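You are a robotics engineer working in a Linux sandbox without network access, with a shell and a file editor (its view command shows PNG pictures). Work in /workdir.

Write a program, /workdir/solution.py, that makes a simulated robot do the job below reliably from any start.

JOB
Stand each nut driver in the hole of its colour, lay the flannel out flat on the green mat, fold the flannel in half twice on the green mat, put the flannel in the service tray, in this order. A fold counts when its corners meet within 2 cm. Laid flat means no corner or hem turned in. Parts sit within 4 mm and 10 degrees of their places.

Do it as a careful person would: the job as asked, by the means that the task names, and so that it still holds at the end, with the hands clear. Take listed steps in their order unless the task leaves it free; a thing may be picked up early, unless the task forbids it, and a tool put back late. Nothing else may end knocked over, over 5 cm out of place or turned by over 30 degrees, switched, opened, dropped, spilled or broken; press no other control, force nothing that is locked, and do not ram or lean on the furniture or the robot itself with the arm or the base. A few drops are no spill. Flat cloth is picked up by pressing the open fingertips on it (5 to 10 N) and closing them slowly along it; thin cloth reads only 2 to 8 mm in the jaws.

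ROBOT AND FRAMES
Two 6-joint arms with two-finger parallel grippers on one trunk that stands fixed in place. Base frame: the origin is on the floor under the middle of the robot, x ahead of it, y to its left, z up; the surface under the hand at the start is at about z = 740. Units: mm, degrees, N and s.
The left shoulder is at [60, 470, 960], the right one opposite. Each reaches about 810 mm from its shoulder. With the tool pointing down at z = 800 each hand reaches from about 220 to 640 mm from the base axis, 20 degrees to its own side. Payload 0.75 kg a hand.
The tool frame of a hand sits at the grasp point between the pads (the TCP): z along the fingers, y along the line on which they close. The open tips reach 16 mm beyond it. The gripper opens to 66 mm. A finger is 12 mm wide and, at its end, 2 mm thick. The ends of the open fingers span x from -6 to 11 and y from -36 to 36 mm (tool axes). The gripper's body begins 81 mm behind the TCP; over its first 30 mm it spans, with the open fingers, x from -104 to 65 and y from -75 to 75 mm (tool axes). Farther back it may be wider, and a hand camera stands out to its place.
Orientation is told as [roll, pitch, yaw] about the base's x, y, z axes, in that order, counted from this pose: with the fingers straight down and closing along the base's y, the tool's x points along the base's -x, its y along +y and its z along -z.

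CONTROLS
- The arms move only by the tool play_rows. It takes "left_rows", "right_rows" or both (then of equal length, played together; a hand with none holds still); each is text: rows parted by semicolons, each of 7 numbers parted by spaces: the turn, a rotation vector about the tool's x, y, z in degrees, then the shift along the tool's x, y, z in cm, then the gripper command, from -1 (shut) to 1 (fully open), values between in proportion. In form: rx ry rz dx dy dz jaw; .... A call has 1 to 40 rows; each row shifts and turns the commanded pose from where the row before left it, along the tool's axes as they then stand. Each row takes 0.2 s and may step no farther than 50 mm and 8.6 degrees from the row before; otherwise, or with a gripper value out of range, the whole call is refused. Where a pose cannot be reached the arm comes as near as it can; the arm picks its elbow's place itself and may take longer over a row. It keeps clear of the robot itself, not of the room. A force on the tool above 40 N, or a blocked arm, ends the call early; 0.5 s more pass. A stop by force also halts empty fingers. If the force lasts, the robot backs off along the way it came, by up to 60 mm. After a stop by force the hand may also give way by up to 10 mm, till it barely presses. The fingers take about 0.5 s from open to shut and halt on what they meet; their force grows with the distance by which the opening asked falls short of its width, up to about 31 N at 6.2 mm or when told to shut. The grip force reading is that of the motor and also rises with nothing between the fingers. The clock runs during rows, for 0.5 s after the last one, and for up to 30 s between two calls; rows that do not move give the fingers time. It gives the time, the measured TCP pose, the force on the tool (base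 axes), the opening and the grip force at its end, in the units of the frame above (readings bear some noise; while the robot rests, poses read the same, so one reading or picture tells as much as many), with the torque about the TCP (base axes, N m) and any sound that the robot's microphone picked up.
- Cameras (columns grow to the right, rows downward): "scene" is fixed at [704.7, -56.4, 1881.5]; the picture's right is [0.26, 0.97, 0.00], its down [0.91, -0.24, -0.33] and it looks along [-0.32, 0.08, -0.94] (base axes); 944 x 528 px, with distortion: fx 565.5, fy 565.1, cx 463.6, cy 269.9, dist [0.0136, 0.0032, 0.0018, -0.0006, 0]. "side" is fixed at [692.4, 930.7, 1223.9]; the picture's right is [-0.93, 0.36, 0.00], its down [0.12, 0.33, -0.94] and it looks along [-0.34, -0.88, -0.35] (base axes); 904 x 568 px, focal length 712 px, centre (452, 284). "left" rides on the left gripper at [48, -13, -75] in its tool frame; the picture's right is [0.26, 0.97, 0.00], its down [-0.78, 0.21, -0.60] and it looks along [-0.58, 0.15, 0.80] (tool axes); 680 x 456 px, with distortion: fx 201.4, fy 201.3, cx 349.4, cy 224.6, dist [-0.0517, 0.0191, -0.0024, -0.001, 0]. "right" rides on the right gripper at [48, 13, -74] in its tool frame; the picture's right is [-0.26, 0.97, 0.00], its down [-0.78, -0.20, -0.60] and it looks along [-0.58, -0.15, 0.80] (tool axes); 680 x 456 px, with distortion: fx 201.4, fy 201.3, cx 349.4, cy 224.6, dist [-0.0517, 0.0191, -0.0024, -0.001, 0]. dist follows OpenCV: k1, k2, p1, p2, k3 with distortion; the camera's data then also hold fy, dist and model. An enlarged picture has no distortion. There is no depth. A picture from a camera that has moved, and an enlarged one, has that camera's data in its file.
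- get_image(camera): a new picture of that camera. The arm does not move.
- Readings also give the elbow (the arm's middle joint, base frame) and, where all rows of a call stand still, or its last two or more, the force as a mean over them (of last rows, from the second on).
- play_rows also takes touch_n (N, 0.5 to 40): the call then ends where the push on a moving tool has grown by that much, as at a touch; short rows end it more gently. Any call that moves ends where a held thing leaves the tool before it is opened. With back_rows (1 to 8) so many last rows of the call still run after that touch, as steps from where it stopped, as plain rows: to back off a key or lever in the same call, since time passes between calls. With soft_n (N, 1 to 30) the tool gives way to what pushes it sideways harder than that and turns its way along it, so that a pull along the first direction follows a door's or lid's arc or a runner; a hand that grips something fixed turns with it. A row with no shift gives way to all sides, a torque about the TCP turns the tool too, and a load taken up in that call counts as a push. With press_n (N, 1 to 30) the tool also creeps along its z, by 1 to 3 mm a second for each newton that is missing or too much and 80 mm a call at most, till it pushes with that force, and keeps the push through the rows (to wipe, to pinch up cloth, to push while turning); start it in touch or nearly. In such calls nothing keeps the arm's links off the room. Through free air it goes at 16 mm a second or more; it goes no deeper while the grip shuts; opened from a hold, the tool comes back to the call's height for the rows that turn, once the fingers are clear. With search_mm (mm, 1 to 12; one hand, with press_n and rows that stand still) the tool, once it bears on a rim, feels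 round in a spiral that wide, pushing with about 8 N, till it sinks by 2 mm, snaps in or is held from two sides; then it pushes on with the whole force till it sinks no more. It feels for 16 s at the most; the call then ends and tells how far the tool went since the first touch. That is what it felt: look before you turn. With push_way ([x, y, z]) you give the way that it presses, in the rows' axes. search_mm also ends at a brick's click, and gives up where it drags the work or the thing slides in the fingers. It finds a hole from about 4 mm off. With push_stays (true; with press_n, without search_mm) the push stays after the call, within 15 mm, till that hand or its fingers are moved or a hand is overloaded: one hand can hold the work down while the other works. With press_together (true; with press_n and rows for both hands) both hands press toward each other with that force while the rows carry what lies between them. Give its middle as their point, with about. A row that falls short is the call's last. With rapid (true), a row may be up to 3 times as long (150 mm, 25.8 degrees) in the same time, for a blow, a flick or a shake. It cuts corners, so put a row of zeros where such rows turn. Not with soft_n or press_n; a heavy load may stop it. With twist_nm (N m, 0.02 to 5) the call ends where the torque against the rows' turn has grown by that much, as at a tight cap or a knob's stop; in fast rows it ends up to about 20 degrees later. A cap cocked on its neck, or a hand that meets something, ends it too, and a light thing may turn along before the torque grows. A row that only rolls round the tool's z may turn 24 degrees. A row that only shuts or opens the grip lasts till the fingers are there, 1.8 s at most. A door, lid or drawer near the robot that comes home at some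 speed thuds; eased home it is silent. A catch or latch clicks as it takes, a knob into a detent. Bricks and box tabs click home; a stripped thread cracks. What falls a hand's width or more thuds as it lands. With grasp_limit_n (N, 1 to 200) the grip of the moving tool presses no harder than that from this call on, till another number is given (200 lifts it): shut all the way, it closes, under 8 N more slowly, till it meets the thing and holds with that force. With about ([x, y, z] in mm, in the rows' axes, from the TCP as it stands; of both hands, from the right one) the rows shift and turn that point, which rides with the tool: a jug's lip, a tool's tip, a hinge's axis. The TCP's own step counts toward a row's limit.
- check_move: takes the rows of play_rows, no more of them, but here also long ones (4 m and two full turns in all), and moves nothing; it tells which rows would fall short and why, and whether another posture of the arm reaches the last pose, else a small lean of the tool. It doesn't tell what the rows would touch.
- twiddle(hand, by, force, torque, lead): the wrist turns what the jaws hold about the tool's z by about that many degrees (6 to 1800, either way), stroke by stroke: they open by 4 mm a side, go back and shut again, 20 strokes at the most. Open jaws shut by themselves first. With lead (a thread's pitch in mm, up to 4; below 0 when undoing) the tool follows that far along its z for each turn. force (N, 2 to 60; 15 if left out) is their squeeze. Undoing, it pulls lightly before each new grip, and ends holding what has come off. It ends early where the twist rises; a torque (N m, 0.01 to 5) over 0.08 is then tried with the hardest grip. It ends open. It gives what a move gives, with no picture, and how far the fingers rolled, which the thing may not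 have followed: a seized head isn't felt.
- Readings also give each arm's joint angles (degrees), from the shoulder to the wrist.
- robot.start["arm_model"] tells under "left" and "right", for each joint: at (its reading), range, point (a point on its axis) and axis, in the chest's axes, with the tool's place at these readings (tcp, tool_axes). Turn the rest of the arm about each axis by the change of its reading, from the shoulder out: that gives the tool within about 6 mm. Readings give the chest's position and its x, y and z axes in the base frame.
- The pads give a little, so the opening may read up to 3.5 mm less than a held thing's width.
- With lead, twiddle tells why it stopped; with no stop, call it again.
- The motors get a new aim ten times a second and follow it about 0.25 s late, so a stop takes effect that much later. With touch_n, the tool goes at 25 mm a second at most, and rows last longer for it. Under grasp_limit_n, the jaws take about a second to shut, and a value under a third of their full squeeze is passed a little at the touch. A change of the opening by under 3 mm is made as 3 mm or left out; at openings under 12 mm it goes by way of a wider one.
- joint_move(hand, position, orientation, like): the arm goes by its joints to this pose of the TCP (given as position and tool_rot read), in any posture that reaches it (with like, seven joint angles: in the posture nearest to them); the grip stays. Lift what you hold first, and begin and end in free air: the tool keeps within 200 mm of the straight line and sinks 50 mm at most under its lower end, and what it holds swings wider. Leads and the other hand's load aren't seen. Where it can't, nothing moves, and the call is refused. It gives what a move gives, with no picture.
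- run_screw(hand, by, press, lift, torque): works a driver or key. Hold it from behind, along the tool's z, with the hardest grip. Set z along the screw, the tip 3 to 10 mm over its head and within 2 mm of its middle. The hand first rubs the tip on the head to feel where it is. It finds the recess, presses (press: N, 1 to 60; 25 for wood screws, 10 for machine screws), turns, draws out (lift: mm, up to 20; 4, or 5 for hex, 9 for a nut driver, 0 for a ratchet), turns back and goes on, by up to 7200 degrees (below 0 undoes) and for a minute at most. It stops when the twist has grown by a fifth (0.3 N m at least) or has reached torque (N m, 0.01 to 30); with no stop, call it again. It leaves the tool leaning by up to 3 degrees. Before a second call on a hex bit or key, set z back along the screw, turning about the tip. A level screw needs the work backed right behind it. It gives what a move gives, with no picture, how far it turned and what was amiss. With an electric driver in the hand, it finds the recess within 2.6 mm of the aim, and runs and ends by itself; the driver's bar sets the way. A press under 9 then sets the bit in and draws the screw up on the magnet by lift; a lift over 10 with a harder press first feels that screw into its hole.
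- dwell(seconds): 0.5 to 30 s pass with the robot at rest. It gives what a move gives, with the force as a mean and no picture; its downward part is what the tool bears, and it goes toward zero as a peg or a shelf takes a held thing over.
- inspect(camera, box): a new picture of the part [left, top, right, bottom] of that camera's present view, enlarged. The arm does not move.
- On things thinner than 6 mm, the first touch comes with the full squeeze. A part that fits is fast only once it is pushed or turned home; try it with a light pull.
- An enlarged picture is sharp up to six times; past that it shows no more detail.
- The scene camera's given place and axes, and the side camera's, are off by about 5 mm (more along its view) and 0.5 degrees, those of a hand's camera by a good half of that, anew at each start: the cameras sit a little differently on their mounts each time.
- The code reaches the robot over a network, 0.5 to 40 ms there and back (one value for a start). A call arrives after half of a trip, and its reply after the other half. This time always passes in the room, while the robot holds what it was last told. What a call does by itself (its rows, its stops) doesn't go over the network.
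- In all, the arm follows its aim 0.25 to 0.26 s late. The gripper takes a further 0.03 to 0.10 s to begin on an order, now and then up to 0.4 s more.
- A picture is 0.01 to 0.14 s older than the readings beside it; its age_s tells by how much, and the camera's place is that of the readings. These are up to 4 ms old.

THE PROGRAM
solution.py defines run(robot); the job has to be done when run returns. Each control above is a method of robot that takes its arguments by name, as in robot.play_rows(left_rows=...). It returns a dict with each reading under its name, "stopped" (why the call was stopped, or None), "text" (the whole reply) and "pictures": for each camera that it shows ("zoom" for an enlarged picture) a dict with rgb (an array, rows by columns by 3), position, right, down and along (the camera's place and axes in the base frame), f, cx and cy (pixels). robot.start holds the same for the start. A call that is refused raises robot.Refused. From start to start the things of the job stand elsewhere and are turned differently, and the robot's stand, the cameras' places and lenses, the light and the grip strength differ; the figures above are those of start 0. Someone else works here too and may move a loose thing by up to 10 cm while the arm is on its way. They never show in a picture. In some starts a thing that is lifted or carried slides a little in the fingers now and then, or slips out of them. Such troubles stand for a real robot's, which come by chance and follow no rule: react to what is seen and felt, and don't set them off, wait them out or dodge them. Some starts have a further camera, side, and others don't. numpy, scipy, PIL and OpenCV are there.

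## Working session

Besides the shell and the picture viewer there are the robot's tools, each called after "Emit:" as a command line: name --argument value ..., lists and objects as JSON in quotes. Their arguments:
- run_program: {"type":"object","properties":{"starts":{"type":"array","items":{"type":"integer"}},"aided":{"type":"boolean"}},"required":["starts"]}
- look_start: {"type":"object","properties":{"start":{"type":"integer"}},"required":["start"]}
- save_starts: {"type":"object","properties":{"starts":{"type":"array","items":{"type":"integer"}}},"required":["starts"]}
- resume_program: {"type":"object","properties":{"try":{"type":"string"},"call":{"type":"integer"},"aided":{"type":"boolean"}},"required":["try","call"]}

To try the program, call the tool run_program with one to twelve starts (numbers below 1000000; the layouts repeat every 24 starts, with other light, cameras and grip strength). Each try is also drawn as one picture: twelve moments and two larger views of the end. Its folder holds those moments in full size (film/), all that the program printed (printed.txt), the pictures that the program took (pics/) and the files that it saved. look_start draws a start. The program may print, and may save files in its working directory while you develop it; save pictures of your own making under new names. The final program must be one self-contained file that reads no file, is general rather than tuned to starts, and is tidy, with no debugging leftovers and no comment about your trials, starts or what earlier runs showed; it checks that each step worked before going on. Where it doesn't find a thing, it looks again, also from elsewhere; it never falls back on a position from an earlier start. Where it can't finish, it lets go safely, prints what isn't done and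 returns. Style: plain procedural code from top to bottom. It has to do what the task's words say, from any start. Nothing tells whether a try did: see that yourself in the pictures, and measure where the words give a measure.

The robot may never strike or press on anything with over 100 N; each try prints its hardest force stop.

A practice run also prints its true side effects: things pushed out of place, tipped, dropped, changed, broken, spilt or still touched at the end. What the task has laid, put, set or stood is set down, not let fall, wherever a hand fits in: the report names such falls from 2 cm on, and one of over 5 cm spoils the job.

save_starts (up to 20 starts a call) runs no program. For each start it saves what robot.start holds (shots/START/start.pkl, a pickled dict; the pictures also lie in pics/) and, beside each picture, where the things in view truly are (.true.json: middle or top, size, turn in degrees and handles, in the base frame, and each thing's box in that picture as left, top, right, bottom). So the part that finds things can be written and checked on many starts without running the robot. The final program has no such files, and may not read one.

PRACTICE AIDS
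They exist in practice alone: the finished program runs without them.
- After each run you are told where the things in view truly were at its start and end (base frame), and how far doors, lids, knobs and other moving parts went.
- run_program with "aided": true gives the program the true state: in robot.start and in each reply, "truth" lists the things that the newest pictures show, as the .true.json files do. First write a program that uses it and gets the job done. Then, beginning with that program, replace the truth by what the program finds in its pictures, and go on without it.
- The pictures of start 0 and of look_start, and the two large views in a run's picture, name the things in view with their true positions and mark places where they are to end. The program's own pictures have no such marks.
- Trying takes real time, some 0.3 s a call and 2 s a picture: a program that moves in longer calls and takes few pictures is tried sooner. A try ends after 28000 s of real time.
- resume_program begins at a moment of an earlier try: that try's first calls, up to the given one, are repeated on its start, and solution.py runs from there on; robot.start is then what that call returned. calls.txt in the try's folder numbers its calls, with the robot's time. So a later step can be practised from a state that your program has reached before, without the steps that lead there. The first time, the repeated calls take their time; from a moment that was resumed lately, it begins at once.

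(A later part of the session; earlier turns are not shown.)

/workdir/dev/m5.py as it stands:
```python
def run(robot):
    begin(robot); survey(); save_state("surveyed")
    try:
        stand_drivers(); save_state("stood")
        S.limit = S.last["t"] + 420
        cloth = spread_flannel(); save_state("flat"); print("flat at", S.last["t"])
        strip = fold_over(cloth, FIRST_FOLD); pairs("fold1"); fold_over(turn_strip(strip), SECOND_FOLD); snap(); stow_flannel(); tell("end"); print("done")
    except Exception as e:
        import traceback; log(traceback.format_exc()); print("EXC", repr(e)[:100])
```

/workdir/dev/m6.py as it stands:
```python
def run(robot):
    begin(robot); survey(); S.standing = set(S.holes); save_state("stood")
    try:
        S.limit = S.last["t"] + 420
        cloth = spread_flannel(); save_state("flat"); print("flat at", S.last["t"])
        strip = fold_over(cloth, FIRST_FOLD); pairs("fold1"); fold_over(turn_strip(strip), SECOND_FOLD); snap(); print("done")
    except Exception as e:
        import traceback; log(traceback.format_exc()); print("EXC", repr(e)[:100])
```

View /workdir/dev/v.jpg

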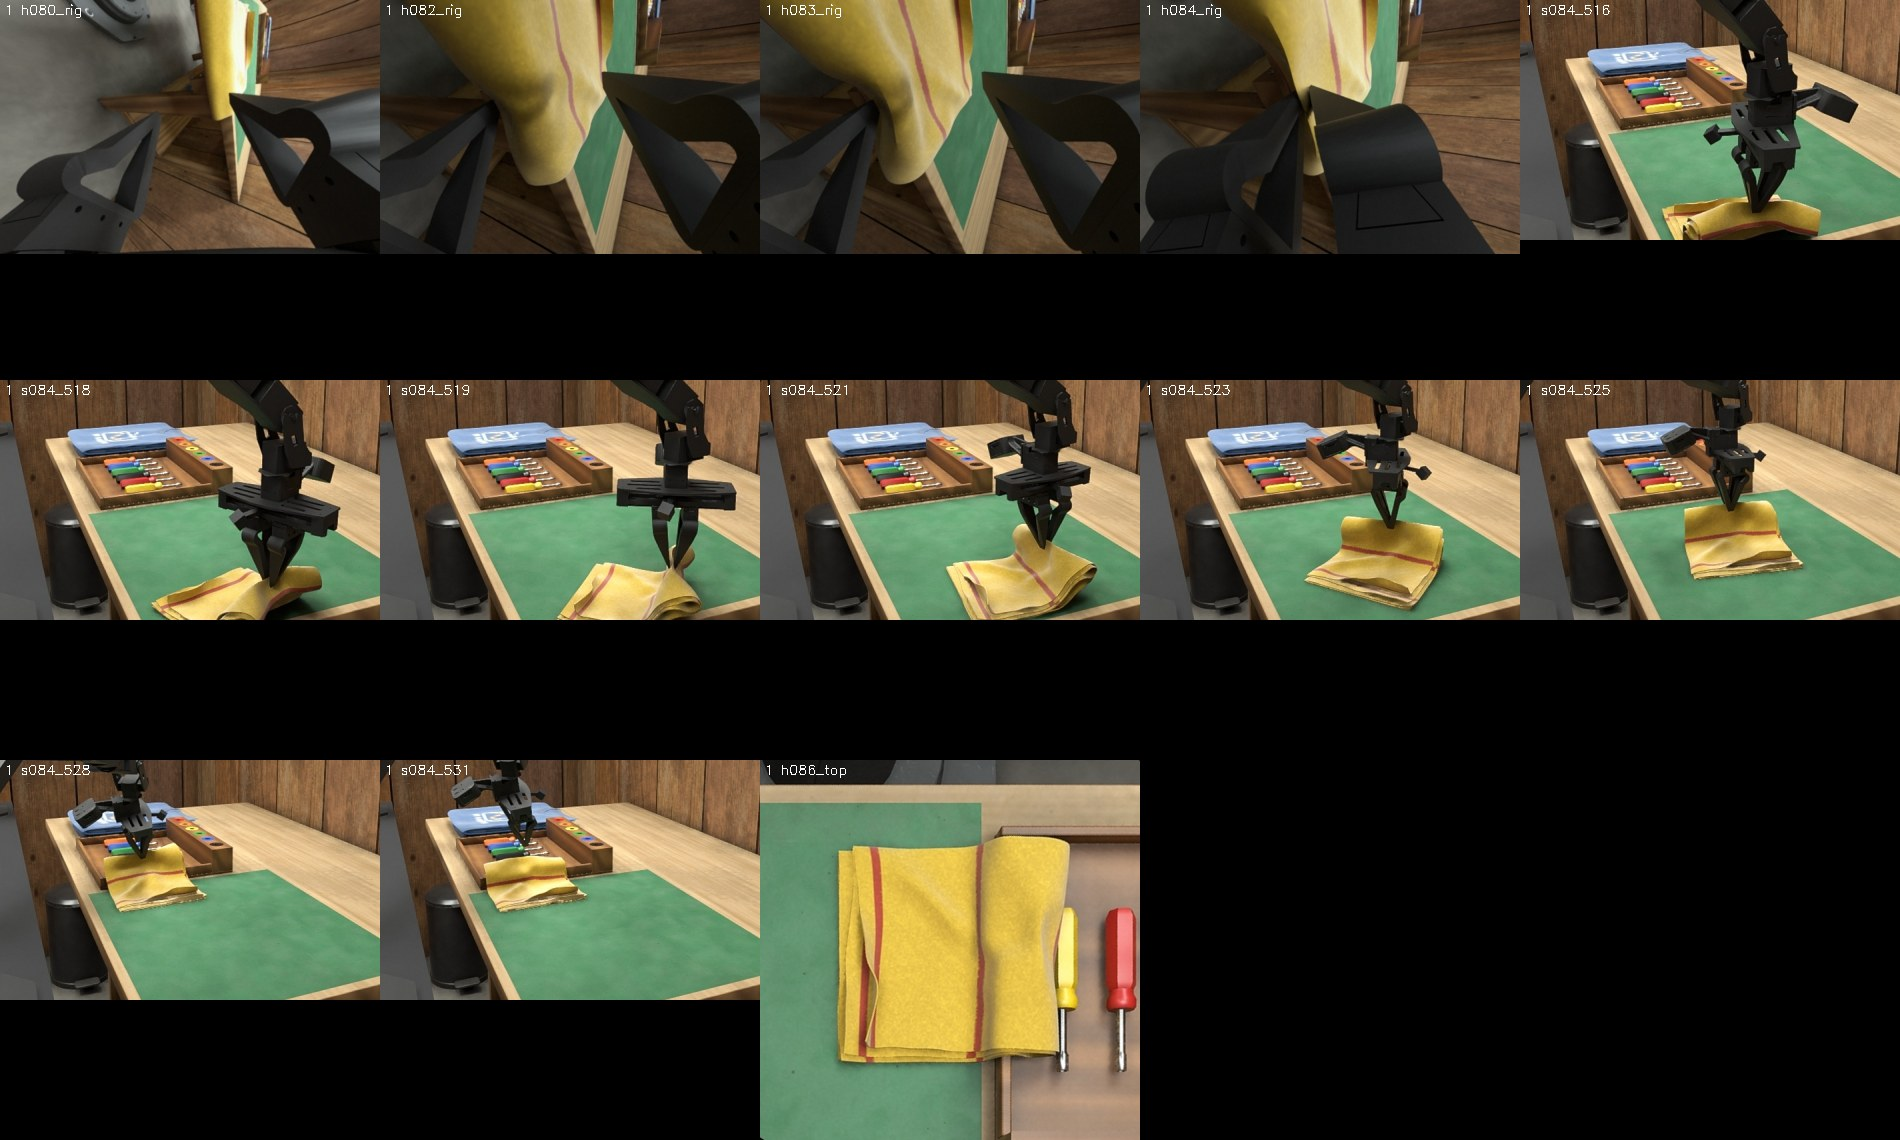

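```bash
cd /workdir; wc -l src/*.py dev/m5.py dev/m6.py; cat src/a_geometry.py src/b_cameras.py
```

```text
   192 src/a_geometry.py
   115 src/b_cameras.py
   229 src/c_landmarks.py
   288 src/d_motion.py
    67 src/e_survey.py
   221 src/f_drivers.py
   172 src/g_standing.py
   165 src/h_cloth_sight.py
    66 src/i_hanging_sight.py
   270 src/j_cloth_moves.py
   240 src/k_spreading.py
   138 src/l_folding.py
    94 src/m_stowing.py
   194 src/y_dev.py
     9 dev/m5.py
     8 dev/m6.py
  2468 total
"""Stand six nut drivers in their holes, then spread, fold and stow a flannel.

Units are mm, degrees and N in the robot's base frame. A pose is a pair (position, axes).
"""
import re
import time, pickle  # DEV
from types import SimpleNamespace

import cv2
import numpy as np
from scipy import ndimage
from scipy.optimize import least_squares, linear_sum_assignment
from scipy.spatial.transform import Rotation

HANDS = ("left", "right")
UP = np.array([0.0, 0.0, 1.0])
FINGERS_DOWN = np.diag([-1.0, 1.0, -1.0])

# The arms.
SHOULDER = {"left": np.array([60.0, 470.0, 960.0]), "right": np.array([60.0, -470.0, 960.0])}
JOINT_SIGN = {"left": np.array([-1, 1, 1, -1, 1, -1]), "right": np.ones(6)}
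JOINT_LOW = np.array([-170.0, -100.0, 22.0, -171.0, -101.0, -171.0])
JOINT_HIGH = np.array([170.0, 68.6, 172.0, 171.0, 122.0, 171.0])
UPPER_ARM, FOREARM, WRIST = np.array([59.5, 0.0, 300.0]), 300.0, 199.75
TIP = np.array([5.0, 0.0, 16.0])  # between the fingertips, in the tool's axes
FULLY_OPEN = 66.0

# The workplace. The tray's x runs from its near wall to its rail, from the row of holes.
TABLE_Z = 740.0
MAT_HALF = np.array([200.0, 235.0])
RAIL_Z, TRAY_FLOOR_Z = 798.0, 746.0
TRAY_OUTSIDE = ((-267.0, -165.0), (25.0, 165.0))
TRAY_INSIDE = ((-259.0, -157.0), (-25.0, 157.0))
HOLE_PITCH, RING_RADIUS = 52.0, 16.0

S = SimpleNamespace()  # what the program knows of the robot and the room


class Trouble(Exception):
    """A step could not be carried out."""


# ---------------------------------------------------------------- geometry

def unit(v):
    v = np.asarray(v, float)
    return v / (np.linalg.norm(v, axis=-1, keepdims=True) + 1e-12)


def length(v):
    return np.linalg.norm(v, axis=-1)


def at_height(xy, z):
    xy = np.asarray(xy, float)[..., :2]
    return np.concatenate([xy, np.full(xy.shape[:-1] + (1,), float(z))], -1)


def heading(v):
    return np.degrees(np.arctan2(v[1], v[0]))


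def direction(angle):
    return np.array([np.cos(np.radians(angle)), np.sin(np.radians(angle))])


def across(v):
    return np.array([-v[1], v[0]])


def wrap(angle, period=360.0):
    return (angle + period / 2) % period - period / 2


def turned(vector):
    return cv2.Rodrigues(np.radians(np.asarray(vector, float)))[0]


def turn_of(axes):
    return Rotation.from_matrix(axes).as_rotvec(degrees=True)


def about_z(angle):
    c, s = direction(angle)
    return np.array([[c, -s, 0.0], [s, c, 0.0], [0.0, 0.0, 1.0]])


def about_y(angle):
    c, s = direction(angle)
    return np.array([[c, 0.0, s], [0.0, 1.0, 0.0], [-s, 0.0, c]])


def tool_axes(yaw, lean=0.0):
    """Fingers down and closing across the yaw, their tips leaning toward the yaw."""
    return about_z(yaw) @ about_y(-lean) @ FINGERS_DOWN


def to_frame(frame, xy):
    """Base coordinates into those of a flat frame (x, y, yaw)."""
    return (np.asarray(xy, float)[..., :2] - frame[:2]) @ about_z(frame[2])[:2, :2]


def from_frame(frame, xy):
    return frame[:2] + np.asarray(xy, float)[..., :2] @ about_z(frame[2])[:2, :2].T


def within(frame, box, xy, margin=0.0):
    local = to_frame(frame, xy)
    return np.all((local > np.subtract(box[0], margin)) & (local < np.add(box[1], margin)), -1)


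# ---------------------------------------------------------------- kinematics
# An arm's model holds six offsets of its joints, the shift of its base and the base's tilt.
# Without one, the fitted model is meant; AS_READ gives the pose that the robot reports.

AS_READ = np.zeros(11)
TCP = np.zeros(3)


def arm_chain(hand, q, model=None):
    """The tool's pose, with the axes of the six joints and a point on each."""
    model = S.model[hand] if model is None else model
    q, shoulder = q + model[:6], SHOULDER[hand] + model[6:9]
    waist = turned([model[9], model[10], 0]) @ about_z(q[0])
    fore = waist @ about_y(q[1] + q[2])
    roll = fore @ about_z(q[3])
    axes = roll @ about_y(q[4]) @ about_z(q[5])
    elbow = shoulder + waist @ about_y(q[1]) @ UPPER_ARM
    wrist = elbow + FOREARM * fore[:, 2]
    spins = np.array([waist[:, 2], waist[:, 1], waist[:, 1], fore[:, 2], roll[:, 1], axes[:, 2]])
    return wrist + WRIST * axes[:, 2], axes, spins, np.array([shoulder, shoulder, elbow, wrist, wrist, wrist])


def tool_pose(hand, q, point=TCP, model=None):
    position, axes = arm_chain(hand, q, model)[:2]
    return position + axes @ point, axes


def solve_near(hand, place, axes, near, point=TIP, freedom=8.0, model=None):
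    """Joint angles close to `near` that bring a point of the tool to a place.

    The orientation gives way at the joints' ends and where the wrist is straight.
    """
    low, high = (JOINT_LOW, JOINT_HIGH) if model is None else (JOINT_LOW - 30, JOINT_HIGH + 30)
    q = np.clip(near, low, high)
    for _ in range(25):
        position, now, spins, points = arm_chain(hand, q, model)
        position = position + now @ point
        slope = np.vstack([np.radians(np.cross(spins, position - points).T) * 8, spins.T, np.eye(6) / freedom])
        error = np.r_[(place - position) * 8, turn_of(axes @ now.T), (near - q) / freedom]
        step = np.linalg.lstsq(slope, error, rcond=None)[0]
        stuck = ((q >= high) & (step > 0)) | ((q <= low) & (step < 0))
        if stuck.any():
            step = np.linalg.lstsq(slope * ~stuck, error, rcond=None)[0]
        size = np.abs(step).max()
        q = np.clip(q + step * min(1.0, 12.0 / (size + 1e-9)), low, high)
        if size < 0.01:
            break
    return q


def postures(hand, place, axes, point=TIP, margin=0.0):
    """All joint angles within the joints' ranges that give exactly this pose."""
    model = S.model[hand]
    level = turned([-model[9], -model[10], 0])
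    wrist = level @ (place - axes @ (point + WRIST * UP) - SHOULDER[hand] - model[6:9])
    upper = length(UPPER_ARM)
    cosine = (wrist @ wrist - upper ** 2 - FOREARM ** 2) / (2 * upper * FOREARM)
    if abs(cosine) > 1:
        return []
    bend, crank = np.degrees(np.arccos(cosine)), heading(UPPER_ARM[[2, 0]])
    q1, q3 = heading(wrist), bend + crank
    q2 = heading([wrist[2], length(wrist[:2])]) - heading([upper, 0] + FOREARM * direction(bend)) - crank
    rest = (about_z(q1) @ about_y(q2 + q3)).T @ level @ axes
    q4, q6 = heading(rest[:2, 2]), heading([-rest[2, 0], rest[2, 1]])
    q5 = np.degrees(np.arccos(np.clip(rest[2, 2], -1, 1)))
    found = wrap(np.array([[q1, q2, q3, q4, q5, q6], [q1, q2, q3, q4 + 180, -q5, q6 + 180]]) - model[:6])
    return [q for q in found if np.all((q > JOINT_LOW + margin) & (q < JOINT_HIGH - margin))]


def other_hand(hand):
    return HANDS[1 - HANDS.index(hand)]


def bearing(hand, place):
    return heading(np.asarray(place)[:2] - SHOULDER[hand][:2])


def distance_from(hand, place):
    return length(np.asarray(place)[..., :2] - SHOULDER[hand][:2])


# ---------------------------------------------------------------- cameras

def project(camera, points):
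    d = np.asarray(points, float) - camera["position"]
    depth = np.maximum(d @ camera["along"], 1e-3)
    x, y = d @ camera["right"] / depth, d @ camera["down"] / depth
    k = camera.get("dist")
    if k is not None:
        r2 = np.minimum(x * x + y * y, 9.0)
        gain = 1 + k[0] * r2 + k[1] * r2 ** 2 + k[4] * r2 ** 3
        x, y = (x * gain + 2 * k[2] * x * y + k[3] * (r2 + 2 * x * x),
                y * gain + k[2] * (r2 + 2 * y * y) + 2 * k[3] * x * y)
    return np.stack([camera["cx"] + camera["f"] * x,
                     camera["cy"] + camera.get("fy", camera["f"]) * y], -1)


def sight_lines(camera, pixels):
    lens = np.array([[camera["f"], 0, camera["cx"]],
                     [0, camera.get("fy", camera["f"]), camera["cy"]], [0, 0, 1]])
    dist = np.zeros(5) if camera.get("dist") is None else np.asarray(camera["dist"], float)
    xy = cv2.undistortPointsIter(np.asarray(pixels, float).reshape(-1, 1, 2), lens, dist,
                                 None, None, (3, 30, 1e-6)).reshape(-1, 2)
    return unit(xy[:, :1] * camera["right"] + xy[:, 1:] * camera["down"] + camera["along"])


def meet_level(origin, rays, z):
    """Where sight lines meet a level plane; those that miss it end far away."""
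    return origin + rays * ((origin[2] - z) / np.maximum(-rays[..., 2:], 1e-3))


def in_picture(camera, points, border=2):
    pixels = project(camera, points)
    height, width = camera["rgb"].shape[:2]
    return np.all((pixels > border) & (pixels < np.array([width, height]) - 1 - border), -1)


def sample(image, pixels):
    grid = np.clip(np.asarray(pixels, np.float32), -9, 9999)
    values = cv2.remap(image, grid.reshape(len(grid), -1, 2), None, cv2.INTER_LINEAR)
    return values.reshape(grid.shape[:-1] + image.shape[2:])


def top_view(camera, centre, half, z, cell=1.0):
    """The picture laid on a level plane: colours, places and validity, indexed by x, y."""
    half = np.broadcast_to(half, 2)
    xs, ys = (centre[i] + np.arange(-half[i], half[i] + cell / 2, cell) for i in (0, 1))
    places = at_height(np.stack(np.meshgrid(xs, ys, indexing="ij"), -1), z)
    image = camera["rgb"].astype(np.float32)
    blur = 0.4 * cell * camera["f"] / length(at_height(centre, z) - camera["position"])
    if blur > 0.5:
        image = cv2.GaussianBlur(image, (0, 0), blur)
    return sample(image, project(camera, places)), places[..., :2], in_picture(camera, places)


def tint(rgb):
    """Red and blue against green, on a log scale: free of the brightness."""
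    level = np.log(np.asarray(rgb, np.float32) + 8)
    return np.stack([level[..., 0] - level[..., 1], level[..., 2] - level[..., 1]], -1)


def shifted(camera, rotation, shift):
    moved = dict(camera, position=rotation @ camera["position"] + shift)
    for key in ("right", "down", "along"):
        moved[key] = rotation @ camera[key]
    return moved


def camera_error(name, reading, model, mount):
    """The rigid motion from a camera's given pose to its true one."""
    if name not in HANDS:
        rotation, given = turned(mount[3:]), S.lens[name]["position"]
        return rotation, given + mount[:3] - rotation @ given
    given, given_axes = tool_pose(name, reading, S.lens[name]["position"], AS_READ)
    place, axes = tool_pose(name, reading, S.lens[name]["position"] + mount[:3], model)
    rotation = axes @ turned(mount[3:]) @ given_axes.T
    return rotation, place - rotation @ given


def corrected(name, picture, reading):
    return shifted(picture, *camera_error(name, reading, S.model.get(name), S.mount[name]))


def camera_at(name, q=None):
    """A camera as it truly stands, with its arm at these joint angles."""
    if name not in HANDS:
        return corrected(name, S.lens[name], None)
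    place, axes = tool_pose(name, q, TCP, AS_READ)
    return corrected(name, shifted(S.lens[name], axes, place), q)


def take_picture(name):
    picture = S.robot.get_image(camera=name)["pictures"][name]
    record(name, corrected(name, picture, S.reading.get(name)))  # DEV
    return corrected(name, picture, S.reading.get(name))


def take_close_up(name, points):
    """An enlarged picture that holds these points, as far as the camera sees them."""
    camera = camera_at(name, S.reading.get(name))
    size = np.array(camera["rgb"].shape[1::-1], float)
    pixels = np.clip(project(camera, points), 0, size)
    low, high = pixels.min(0), pixels.max(0)
    half = np.maximum((high - low) / 2, size / 14)
    middle = np.clip((low + high) / 2, half, size - half)
    box = [int(round(v)) for v in np.r_[middle - half, middle + half]]
    reply = S.robot.inspect(camera=name, box=box)
    S.truth = reply.get("truth")  # DEV
    record(name + "z", corrected(name, reply["pictures"]["zoom"], S.reading.get(name)))  # DEV
    return corrected(name, reply["pictures"]["zoom"], S.reading.get(name))


def square_round(centre, half, z):
    return at_height(centre[:2] + half * np.array([[-1, -1], [1, -1], [1, 1], [-1, 1]]), z)
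```

```bash
cd /workdir; cat src/d_motion.py src/e_survey.py
```

```text
# ---------------------------------------------------------------- moving the arms
# The joints stick: each comes to rest short of its command. So the command leads the wanted
# angle in the direction of travel, by a lag that is learned on the way.

USUAL_LAG = np.array([[-0.25, -1.0, -0.7, -0.5, -0.35, -0.6], [0.25, 0.3, 0.7, 0.5, 0.35, 0.6]])
GRIPPER_CORNERS = np.array([[x, side * y, z] for side in (-1, 1) for x, y, z in (
    (5, 36, 16), (14, 38, -15), (22, 42, -45), (65, 45, -81), (0, 75, -81), (0, 75, -92), (-104, 25, -81), (-55, 0, -70))], float)
TRAVEL_Z = 915.0


def read_pose(reply, hand):
    axes = Rotation.from_euler("xyz", reply[hand + "_tool_rot"], degrees=True).as_matrix() @ FINGERS_DOWN
    return np.array(reply[hand + "_position"], float), axes


def note(reply):
    S.last = reply
    for hand in HANDS:
        rounded = np.delete(reply[hand + "_joint angles"], 2) * JOINT_SIGN[hand]
        S.reading[hand] = solve_near(hand, *read_pose(reply, hand), rounded, TCP, 3.0, AS_READ)


def begin(robot):
    S.robot = robot
    S.model = {hand: np.zeros(11) for hand in HANDS}
    S.mount = {name: np.zeros(6) for name in HANDS + ("scene",)}
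    S.reading, S.holes, S.tray, S.standing, S.lying = {}, {}, None, set(), {}
    note(robot.start)
    S.goal = dict(S.reading)
    S.command = {hand: read_pose(robot.start, hand) for hand in HANDS}
    S.lead = {hand: np.zeros(6) for hand in HANDS}
    S.lag = {hand: USUAL_LAG.copy() for hand in HANDS}
    S.opening = {hand: FULLY_OPEN for hand in HANDS}
    S.adrift = {hand: True for hand in HANDS}
    S.lens = {"scene": robot.start["pictures"]["scene"]}
    for hand in HANDS:
        place, axes = S.command[hand]
        S.lens[hand] = shifted(robot.start["pictures"][hand], axes.T, -axes.T @ place)


def width(hand):
    return S.last[hand + "_width"]


def now_at(hand, point=TIP):
    return tool_pose(hand, S.reading[hand], point)


def aimed_at(hand, point=TIP):
    return tool_pose(hand, S.goal[hand], point)


def go_by_joints(hand, q):
    """Command joint angles outright, which needs no straight path; returns whether that worked."""
    place, axes = tool_pose(hand, q, TCP, AS_READ)
    angles = Rotation.from_matrix(axes @ FINGERS_DOWN).as_euler("xyz", degrees=True)
    try:
        note(S.robot.joint_move(hand=hand, position=place.tolist(), orientation=angles.tolist(),
                                like=np.insert(q * JOINT_SIGN[hand], 2, 0.0).tolist()))
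    except S.robot.Refused as refusal:
        log("joint move refused", refusal)  # DEV
        return False
    S.command[hand], S.adrift[hand] = (place, axes), bool(S.last["stopped"])
    report([hand], 0, {"joints": 1}, S.last["stopped"])  # DEV
    return not S.adrift[hand]


def bulge(hand, q):
    """How far the fingertips stray from the straight line when the joints go to these angles."""
    ends = [tool_pose(hand, angles, TIP)[0] for angles in (S.reading[hand], q, (S.reading[hand] + q) / 2)]
    return length(ends[2] - (ends[0] + ends[1]) / 2)


def rows_for(commands, openings, pace):
    """Rows of text, the pose that each leaves commanded and the command that each belongs to."""
    rows, poses, sources = {hand: [] for hand in commands}, {hand: [S.command[hand]] for hand in commands}, []
    for i in range(len(next(iter(commands.values())))):
        aims = {hand: tool_pose(hand, commands[hand][i], TCP, AS_READ) for hand in commands}
        moves = {hand: (aims[hand][0] - poses[hand][-1][0], turn_of(poses[hand][-1][1].T @ aims[hand][1]))
                 for hand in commands}
        parts = max(int(max(length(shift) / 49.5, length(turn) / 8.5) / pace) + 1 for shift, turn in moves.values())
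        sources += [i] * parts
        for hand, (shift, turn) in moves.items():
            for _ in range(parts):
                place, axes = poses[hand][-1]
                jaw = 2 * openings[hand][i] / FULLY_OPEN - 1
                rows[hand].append(" ".join("%.4f" % v for v in (*turn / parts, *axes.T @ shift / parts / 10, jaw)))
                poses[hand].append((place + shift / parts, axes @ turned(turn / parts)))
    return rows, poses, sources


def play(commands, openings, **options):
    """Play commanded joint angles as rows; returns why the robot stopped early, or None."""
    rows, poses, sources = rows_for(commands, openings, 3 if "rapid" in options else 1)
    for first in range(0, len(sources), 40):
        note(S.robot.play_rows(**{hand + "_rows": "; ".join(rows[hand][first:first + 40]) for hand in rows}, **options))
        stopped, short = S.last["stopped"], re.search(r"row (\d+)[^()]*short", S.last["text"])
        for hand in commands:
            S.command[hand] = poses[hand][min(first + 40, len(sources))]
            S.opening[hand] = openings[hand][-1]
        report(commands, len(sources), options, stopped or (short and "fell short"))  # DEV
        if short and not stopped:
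            i = sources[first + int(short.group(1)) - 1]
            if "this posture" in S.last["text"] and "body" not in S.last["text"] and all(
                    bulge(hand, commands[hand][i]) < 15 and go_by_joints(hand, commands[hand][i]) for hand in commands):
                rest = [{hand: values[hand][i + 1:] for hand in commands} for values in (commands, openings)]
                return play(*rest, **options)
            stopped = "out of reach"
        if stopped or "press_n" in options:
            for hand in commands:
                axes = S.command[hand][1]
                S.goal[hand] = S.reading[hand]
                place, read_axes = tool_pose(hand, S.goal[hand] + S.lead[hand], TCP, AS_READ)
                S.command[hand] = (place, axes if length(turn_of(axes.T @ read_axes)) < 3 else read_axes)
                S.adrift[hand] = True
        if stopped:
            return stopped
    return None


def follow(paths, opening=None, **options):
    """Move through joint angles, one row each, the hands together."""
    count = max(len(path) for path in paths.values())
    commands, openings = {}, {}
    for hand, path in paths.items():
        commands[hand] = []
        for q in list(path) + [path[-1]] * (count - len(path)):
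            if np.abs(q - S.goal[hand]).max() > 1e-6:
                S.lead[hand] = np.clip(S.lead[hand] + 8 * (q - S.goal[hand]), *S.lag[hand])
            S.goal[hand] = q
            commands[hand].append(q + S.lead[hand])
        openings[hand] = np.broadcast_to(S.opening[hand] if opening is None else opening, count)
    return play(commands, openings, **options)


def anchor(hand):
    """In free air, set the command afresh after a stop has left it unknown."""
    q = S.reading[hand]
    if S.adrift[hand] and go_by_joints(hand, q + S.lead[hand]):
        S.goal[hand] = q


def settle(hands, tolerance=2.0, point=TIP):
    """In free air, nudge the joints that are off until the tool has come to where it is wanted."""
    for turn in range(4):
        commands = {}
        for hand in hands:
            if np.abs(S.goal[hand] - S.reading[hand]).max() > 3:
                S.goal[hand] = solve_near(hand, *aimed_at(hand, point), S.reading[hand], point)
            miss, lead, lag = S.goal[hand] - S.reading[hand], S.lead[hand], S.lag[hand]
            pushing = np.array([lead <= lag[0] + 1e-6, lead >= lag[1] - 1e-6])
            if turn == 0 and not S.adrift[hand]:
                lag[:] = np.sort(np.clip(lag + 0.4 * miss * pushing, USUAL_LAG - 1.2, USUAL_LAG + 1.2), 0)
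            place = now_at(hand, point)[0]
            if length(place - aimed_at(hand, point)[0]) > tolerance:
                _, _, spins, points = arm_chain(hand, S.reading[hand])
                matters = np.radians(np.abs(miss)) * length(np.cross(spins, place - points)) > 0.4 * tolerance
                middle, half = lag.mean(0), 0.4 * (lag[1] - lag[0])
                nudged = np.where(miss > 0, np.maximum(lead + 0.8 * miss, middle + half),
                                  np.minimum(lead + 0.8 * miss, middle - half))
                S.lead[hand] = np.where(matters, nudged, lead)
                if matters.any():
                    commands[hand] = [S.goal[hand] + S.lead[hand]]
        if not commands or play(commands, {hand: [S.opening[hand]] for hand in commands}):
            return


def line(hand, start, place, axes=None, point=TIP, step=36.0, count=None):
    """Joint angles along a straight line from those at `start`."""
    from_place, from_axes = tool_pose(hand, start, point)
    turn = np.zeros(3) if axes is None else turn_of(from_axes.T @ axes)
    count = count or int(max(length(place - from_place) / step, length(turn) / 6.5)) + 1
    path = [start]
    for share in np.arange(1, count + 1) / count:
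        aim = from_place + share * (place - from_place)
        path.append(solve_near(hand, aim, from_axes @ turned(share * turn), path[-1], point))
    return path[1:]


def move(hand, place, axes=None, point=TIP, step=36.0, opening=None, **options):
    return follow({hand: line(hand, S.goal[hand], place, axes, point, step)}, opening, **options)


def headroom(hand, q, load=(), ground=830.0):
    """How far the gripper and its load are above the ground and the things that stand on it."""
    points, as_read = (place + np.vstack([GRIPPER_CORNERS, *load]) @ axes.T
                       for place, axes in (tool_pose(hand, q), tool_pose(hand, q, TCP, AS_READ)))
    tops = np.where(np.minimum(points[:, 0], as_read[:, 0]) < 182, 864.0, ground)
    if S.holes:
        tops[within(S.tray, TRAY_OUTSIDE, points, 60 if ground > 785 else 0)] = 778.0 if ground > 730 else 765.0
        tops[within(S.tray, ((-25, -165), (25, 165)), points, 15)] = RAIL_Z + 8
        for colour in S.standing:
            tops[length(points[:, :2] - S.holes[colour]) < 42] = 888.0
    return (points[:, 2] - tops).min()


def arms_apart(hand, q):
    """The width of the widest upright gap between this arm and the other one as it stands."""
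    ways, spread = direction(np.arange(0, 360, 10.0)), []
    for arm, angles in ((hand, q), (other_hand(hand), S.reading[other_hand(hand)])):
        place, axes, _, joints = arm_chain(arm, angles)
        spread.append(((place + GRIPPER_CORNERS @ axes.T)[:, :2] @ ways, joints[:, :2] @ ways))
    return np.max(np.minimum(spread[0][0].min(0), spread[0][1].min(0) - 45) - np.maximum(spread[1][0].max(0), spread[1][1].max(0) + 45))


def swing(hand, start, end, load=(), spare=20.0, step=40.0):
    """Joint angles from one posture to another, raised where the gripper would come too low."""
    poses = [tool_pose(hand, start + share * (end - start)) for share in np.linspace(0, 1, 13)]
    count = int(12 * max(max(length(b[0] - a[0]) / step, length(turn_of(a[1].T @ b[1])) / 7.0)
                         for a, b in zip(poses, poses[1:]))) + 1
    count = max(count, int(np.abs(end - start).max() / 9) + 1)
    path = start + np.linspace(0, 1, count + 1)[:, None] * (end - start)
    for _ in range(3):
        lack = np.array([max(0.0, spare - headroom(hand, q, load)) for q in path])
        lack[[0, -1]] = 0
        if lack.max() < 2:
            break
        rows = np.arange(len(path))
        lift = np.max(lack[:, None] - 15.0 * np.abs(rows[:, None] - rows), 0).clip(0)
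        for i in rows[1:-1]:
            place, axes = tool_pose(hand, path[i])
            path[i] = solve_near(hand, place + lift[i] * UP, axes, path[i], TCP, 1.5)
    return list(path[1:])


def rise(hand, start, z):
    """Joint angles that take the fingertips straight up to a height, if they are lower."""
    tip = tool_pose(hand, start, TIP)[0]
    return line(hand, start, at_height(tip, z)) if tip[2] < z - 2 else [start]


def travel(hand, end, opening=None, floor=TRAVEL_Z):
    """Take an empty hand up, across and down to a posture."""
    for attempt in range(3):
        up = rise(hand, S.goal[hand], floor + 60 * attempt)
        down = rise(hand, end, floor + 60 * attempt)[::-1]
        if S.adrift[hand]:
            follow({hand: up})
            anchor(hand)
            up = [S.goal[hand]]
        if attempt == 2 and go_by_joints(hand, down[0]):
            S.goal[hand], up = down[0], down[:1]
        stopped = follow({hand: up + swing(hand, up[-1], down[0]) + down[1:] + [end]}, opening)
        if not stopped:
            if np.abs(S.reading[hand] - end).max() > 12 and bulge(hand, end) < 25:
                go_by_joints(hand, end + S.lead[hand])
            return
    raise Trouble("the %s arm was stopped on its way: %s" % (hand, stopped))


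def nearest_posture(hand, options):
    return min(options, key=lambda q: np.abs(q - S.goal[hand]).sum())


def set_opening(hands, opening, rows=2, **options):
    return follow({hand: [S.goal[hand]] * rows for hand in hands}, opening, **options)


def parking(hand, region):
    """A posture near the shoulder in which the hand hides nothing of a region from above."""
    outline = cv2.convexHull(project(camera_at("scene"), region).astype(np.float32))
    for inward in (0, 25, 50, 75):
        yaw = -inward if hand == "left" else inward
        place = at_height(SHOULDER[hand][:2] + 190 * direction(yaw), 990)
        q = nearest_posture(hand, postures(hand, place, tool_axes(yaw)))
        position, axes = tool_pose(hand, q)
        pixels = project(camera_at("scene"), position + GRIPPER_CORNERS @ axes.T)
        if all(cv2.pointPolygonTest(outline, tuple(pixel), True) < -4 for pixel in pixels):
            break
    return q


def park(hands, region):
    for hand in hands:
        q = parking(hand, region)
        if np.abs(q - S.goal[hand]).max() > 3:
            travel(hand, q)


def mat_corners(margin=0.0):
    return at_height(from_frame(S.mat, (MAT_HALF + margin) * np.array([[-1, -1], [1, -1], [1, 1], [-1, 1]])), TABLE_Z)


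def tray_corners(margin=0.0):
    (x0, y0), (x1, y1) = np.add(TRAY_OUTSIDE, [[-margin], [margin]])
    return at_height(from_frame(S.tray, [[x0, y0], [x1, y0], [x1, y1], [x0, y1]]), TRAY_FLOOR_Z)


# ---------------------------------------------------------------- getting to know the workplace

# Where a hand looks from: distance, turn of the arm, height, turn of the tool, lean.
MAT_VIEWS = ((330, -14, 900, 45, 0), (500, -8, 960, -50, 20), (420, 4, 890, -65, 0),
             (560, 6, 900, 55, 15), (300, 14, 980, -20, 0), (450, 14, 930, 75, 0))
RAIL_VIEWS = ((-110, -70, 930, 25, 5), (-70, 0, 900, -10, 15), (-110, 70, 930, -35, 5))


def add_view(views, name):
    picture = S.robot.get_image(camera=name)["pictures"][name]
    views.append(SimpleNamespace(name=name, picture=picture, reading=S.reading.get(name), rings={}))


def look_from(views, hand, place, yaw, lean):
    """Take a calibration picture from this place or, if it is too far, from nearer by."""
    home = SHOULDER[hand][:2]
    for share in (1.0, 0.92, 0.84, 0.76):
        xy = np.clip(home + share * (place[:2] - home), [250, -620], [900, 480])
        options = postures(hand, at_height(xy, place[2]), tool_axes(yaw, lean), margin=3)
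        if options:
            travel(hand, max(options, key=lambda q: q[4]), floor=880)
            settle([hand], 8.0)
            add_view(views, hand)
            return


def survey():
    """Find the mat and the holes, and calibrate arms and cameras on them."""
    everywhere = square_round(np.array([480.0, 0.0]), 300, TABLE_Z)
    views = []
    for hand in HANDS:
        anchor(hand)
    park(HANDS, everywhere)
    for _ in range(3):
        camera = take_picture("scene")
        S.mat = find_mat(camera)
        rings = np.array([middle for middle, _ in find_rings(camera, [550, 0], (400, 750))])
        if S.mat is not None and in_one_row(rings).sum() >= 3:
            break
        park(HANDS, everywhere + [-100, 0, 0])
    else:
        raise Trouble("the mat or the tray is not to be seen")
    S.tray = tray_frame(rings[in_one_row(rings)])
    park(HANDS, mat_corners())
    add_view(views, "scene")
    for attempt in range(3):
        for hand in HANDS:
            middle = np.clip(bearing(hand, S.mat), -52, 52)
            for reach, turn, z, yaw, lean in MAT_VIEWS:
                place = SHOULDER[hand][:2] + (reach - 25 * attempt) * direction(middle + turn)
                look_from(views, hand, at_height(place, z + 25 * attempt), middle + turn + yaw, lean)
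            for x, y, z, yaw, lean in RAIL_VIEWS if distance_from(hand, S.tray) < 850 else ():
                place = from_frame(S.tray, [x - 25 * attempt, y])
                look_from(views, hand, at_height(place, z), S.tray[2] + yaw, lean)
            park([hand], everywhere)
        sight_mat(views)
        fit_model(views)
        sight_mat(views)
        sight_holes(views)
        miss = fit_model(views)
        log("survey", "miss %.2f" % miss, S.mat, S.holes, S.model, S.mount, S.lag)  # DEV
        if S.holes and miss < 0.6:
            S.tray = tray_frame(np.array(list(S.holes.values())))
            return
    raise Trouble("the holes were not found, or the cameras could not be calibrated")
```

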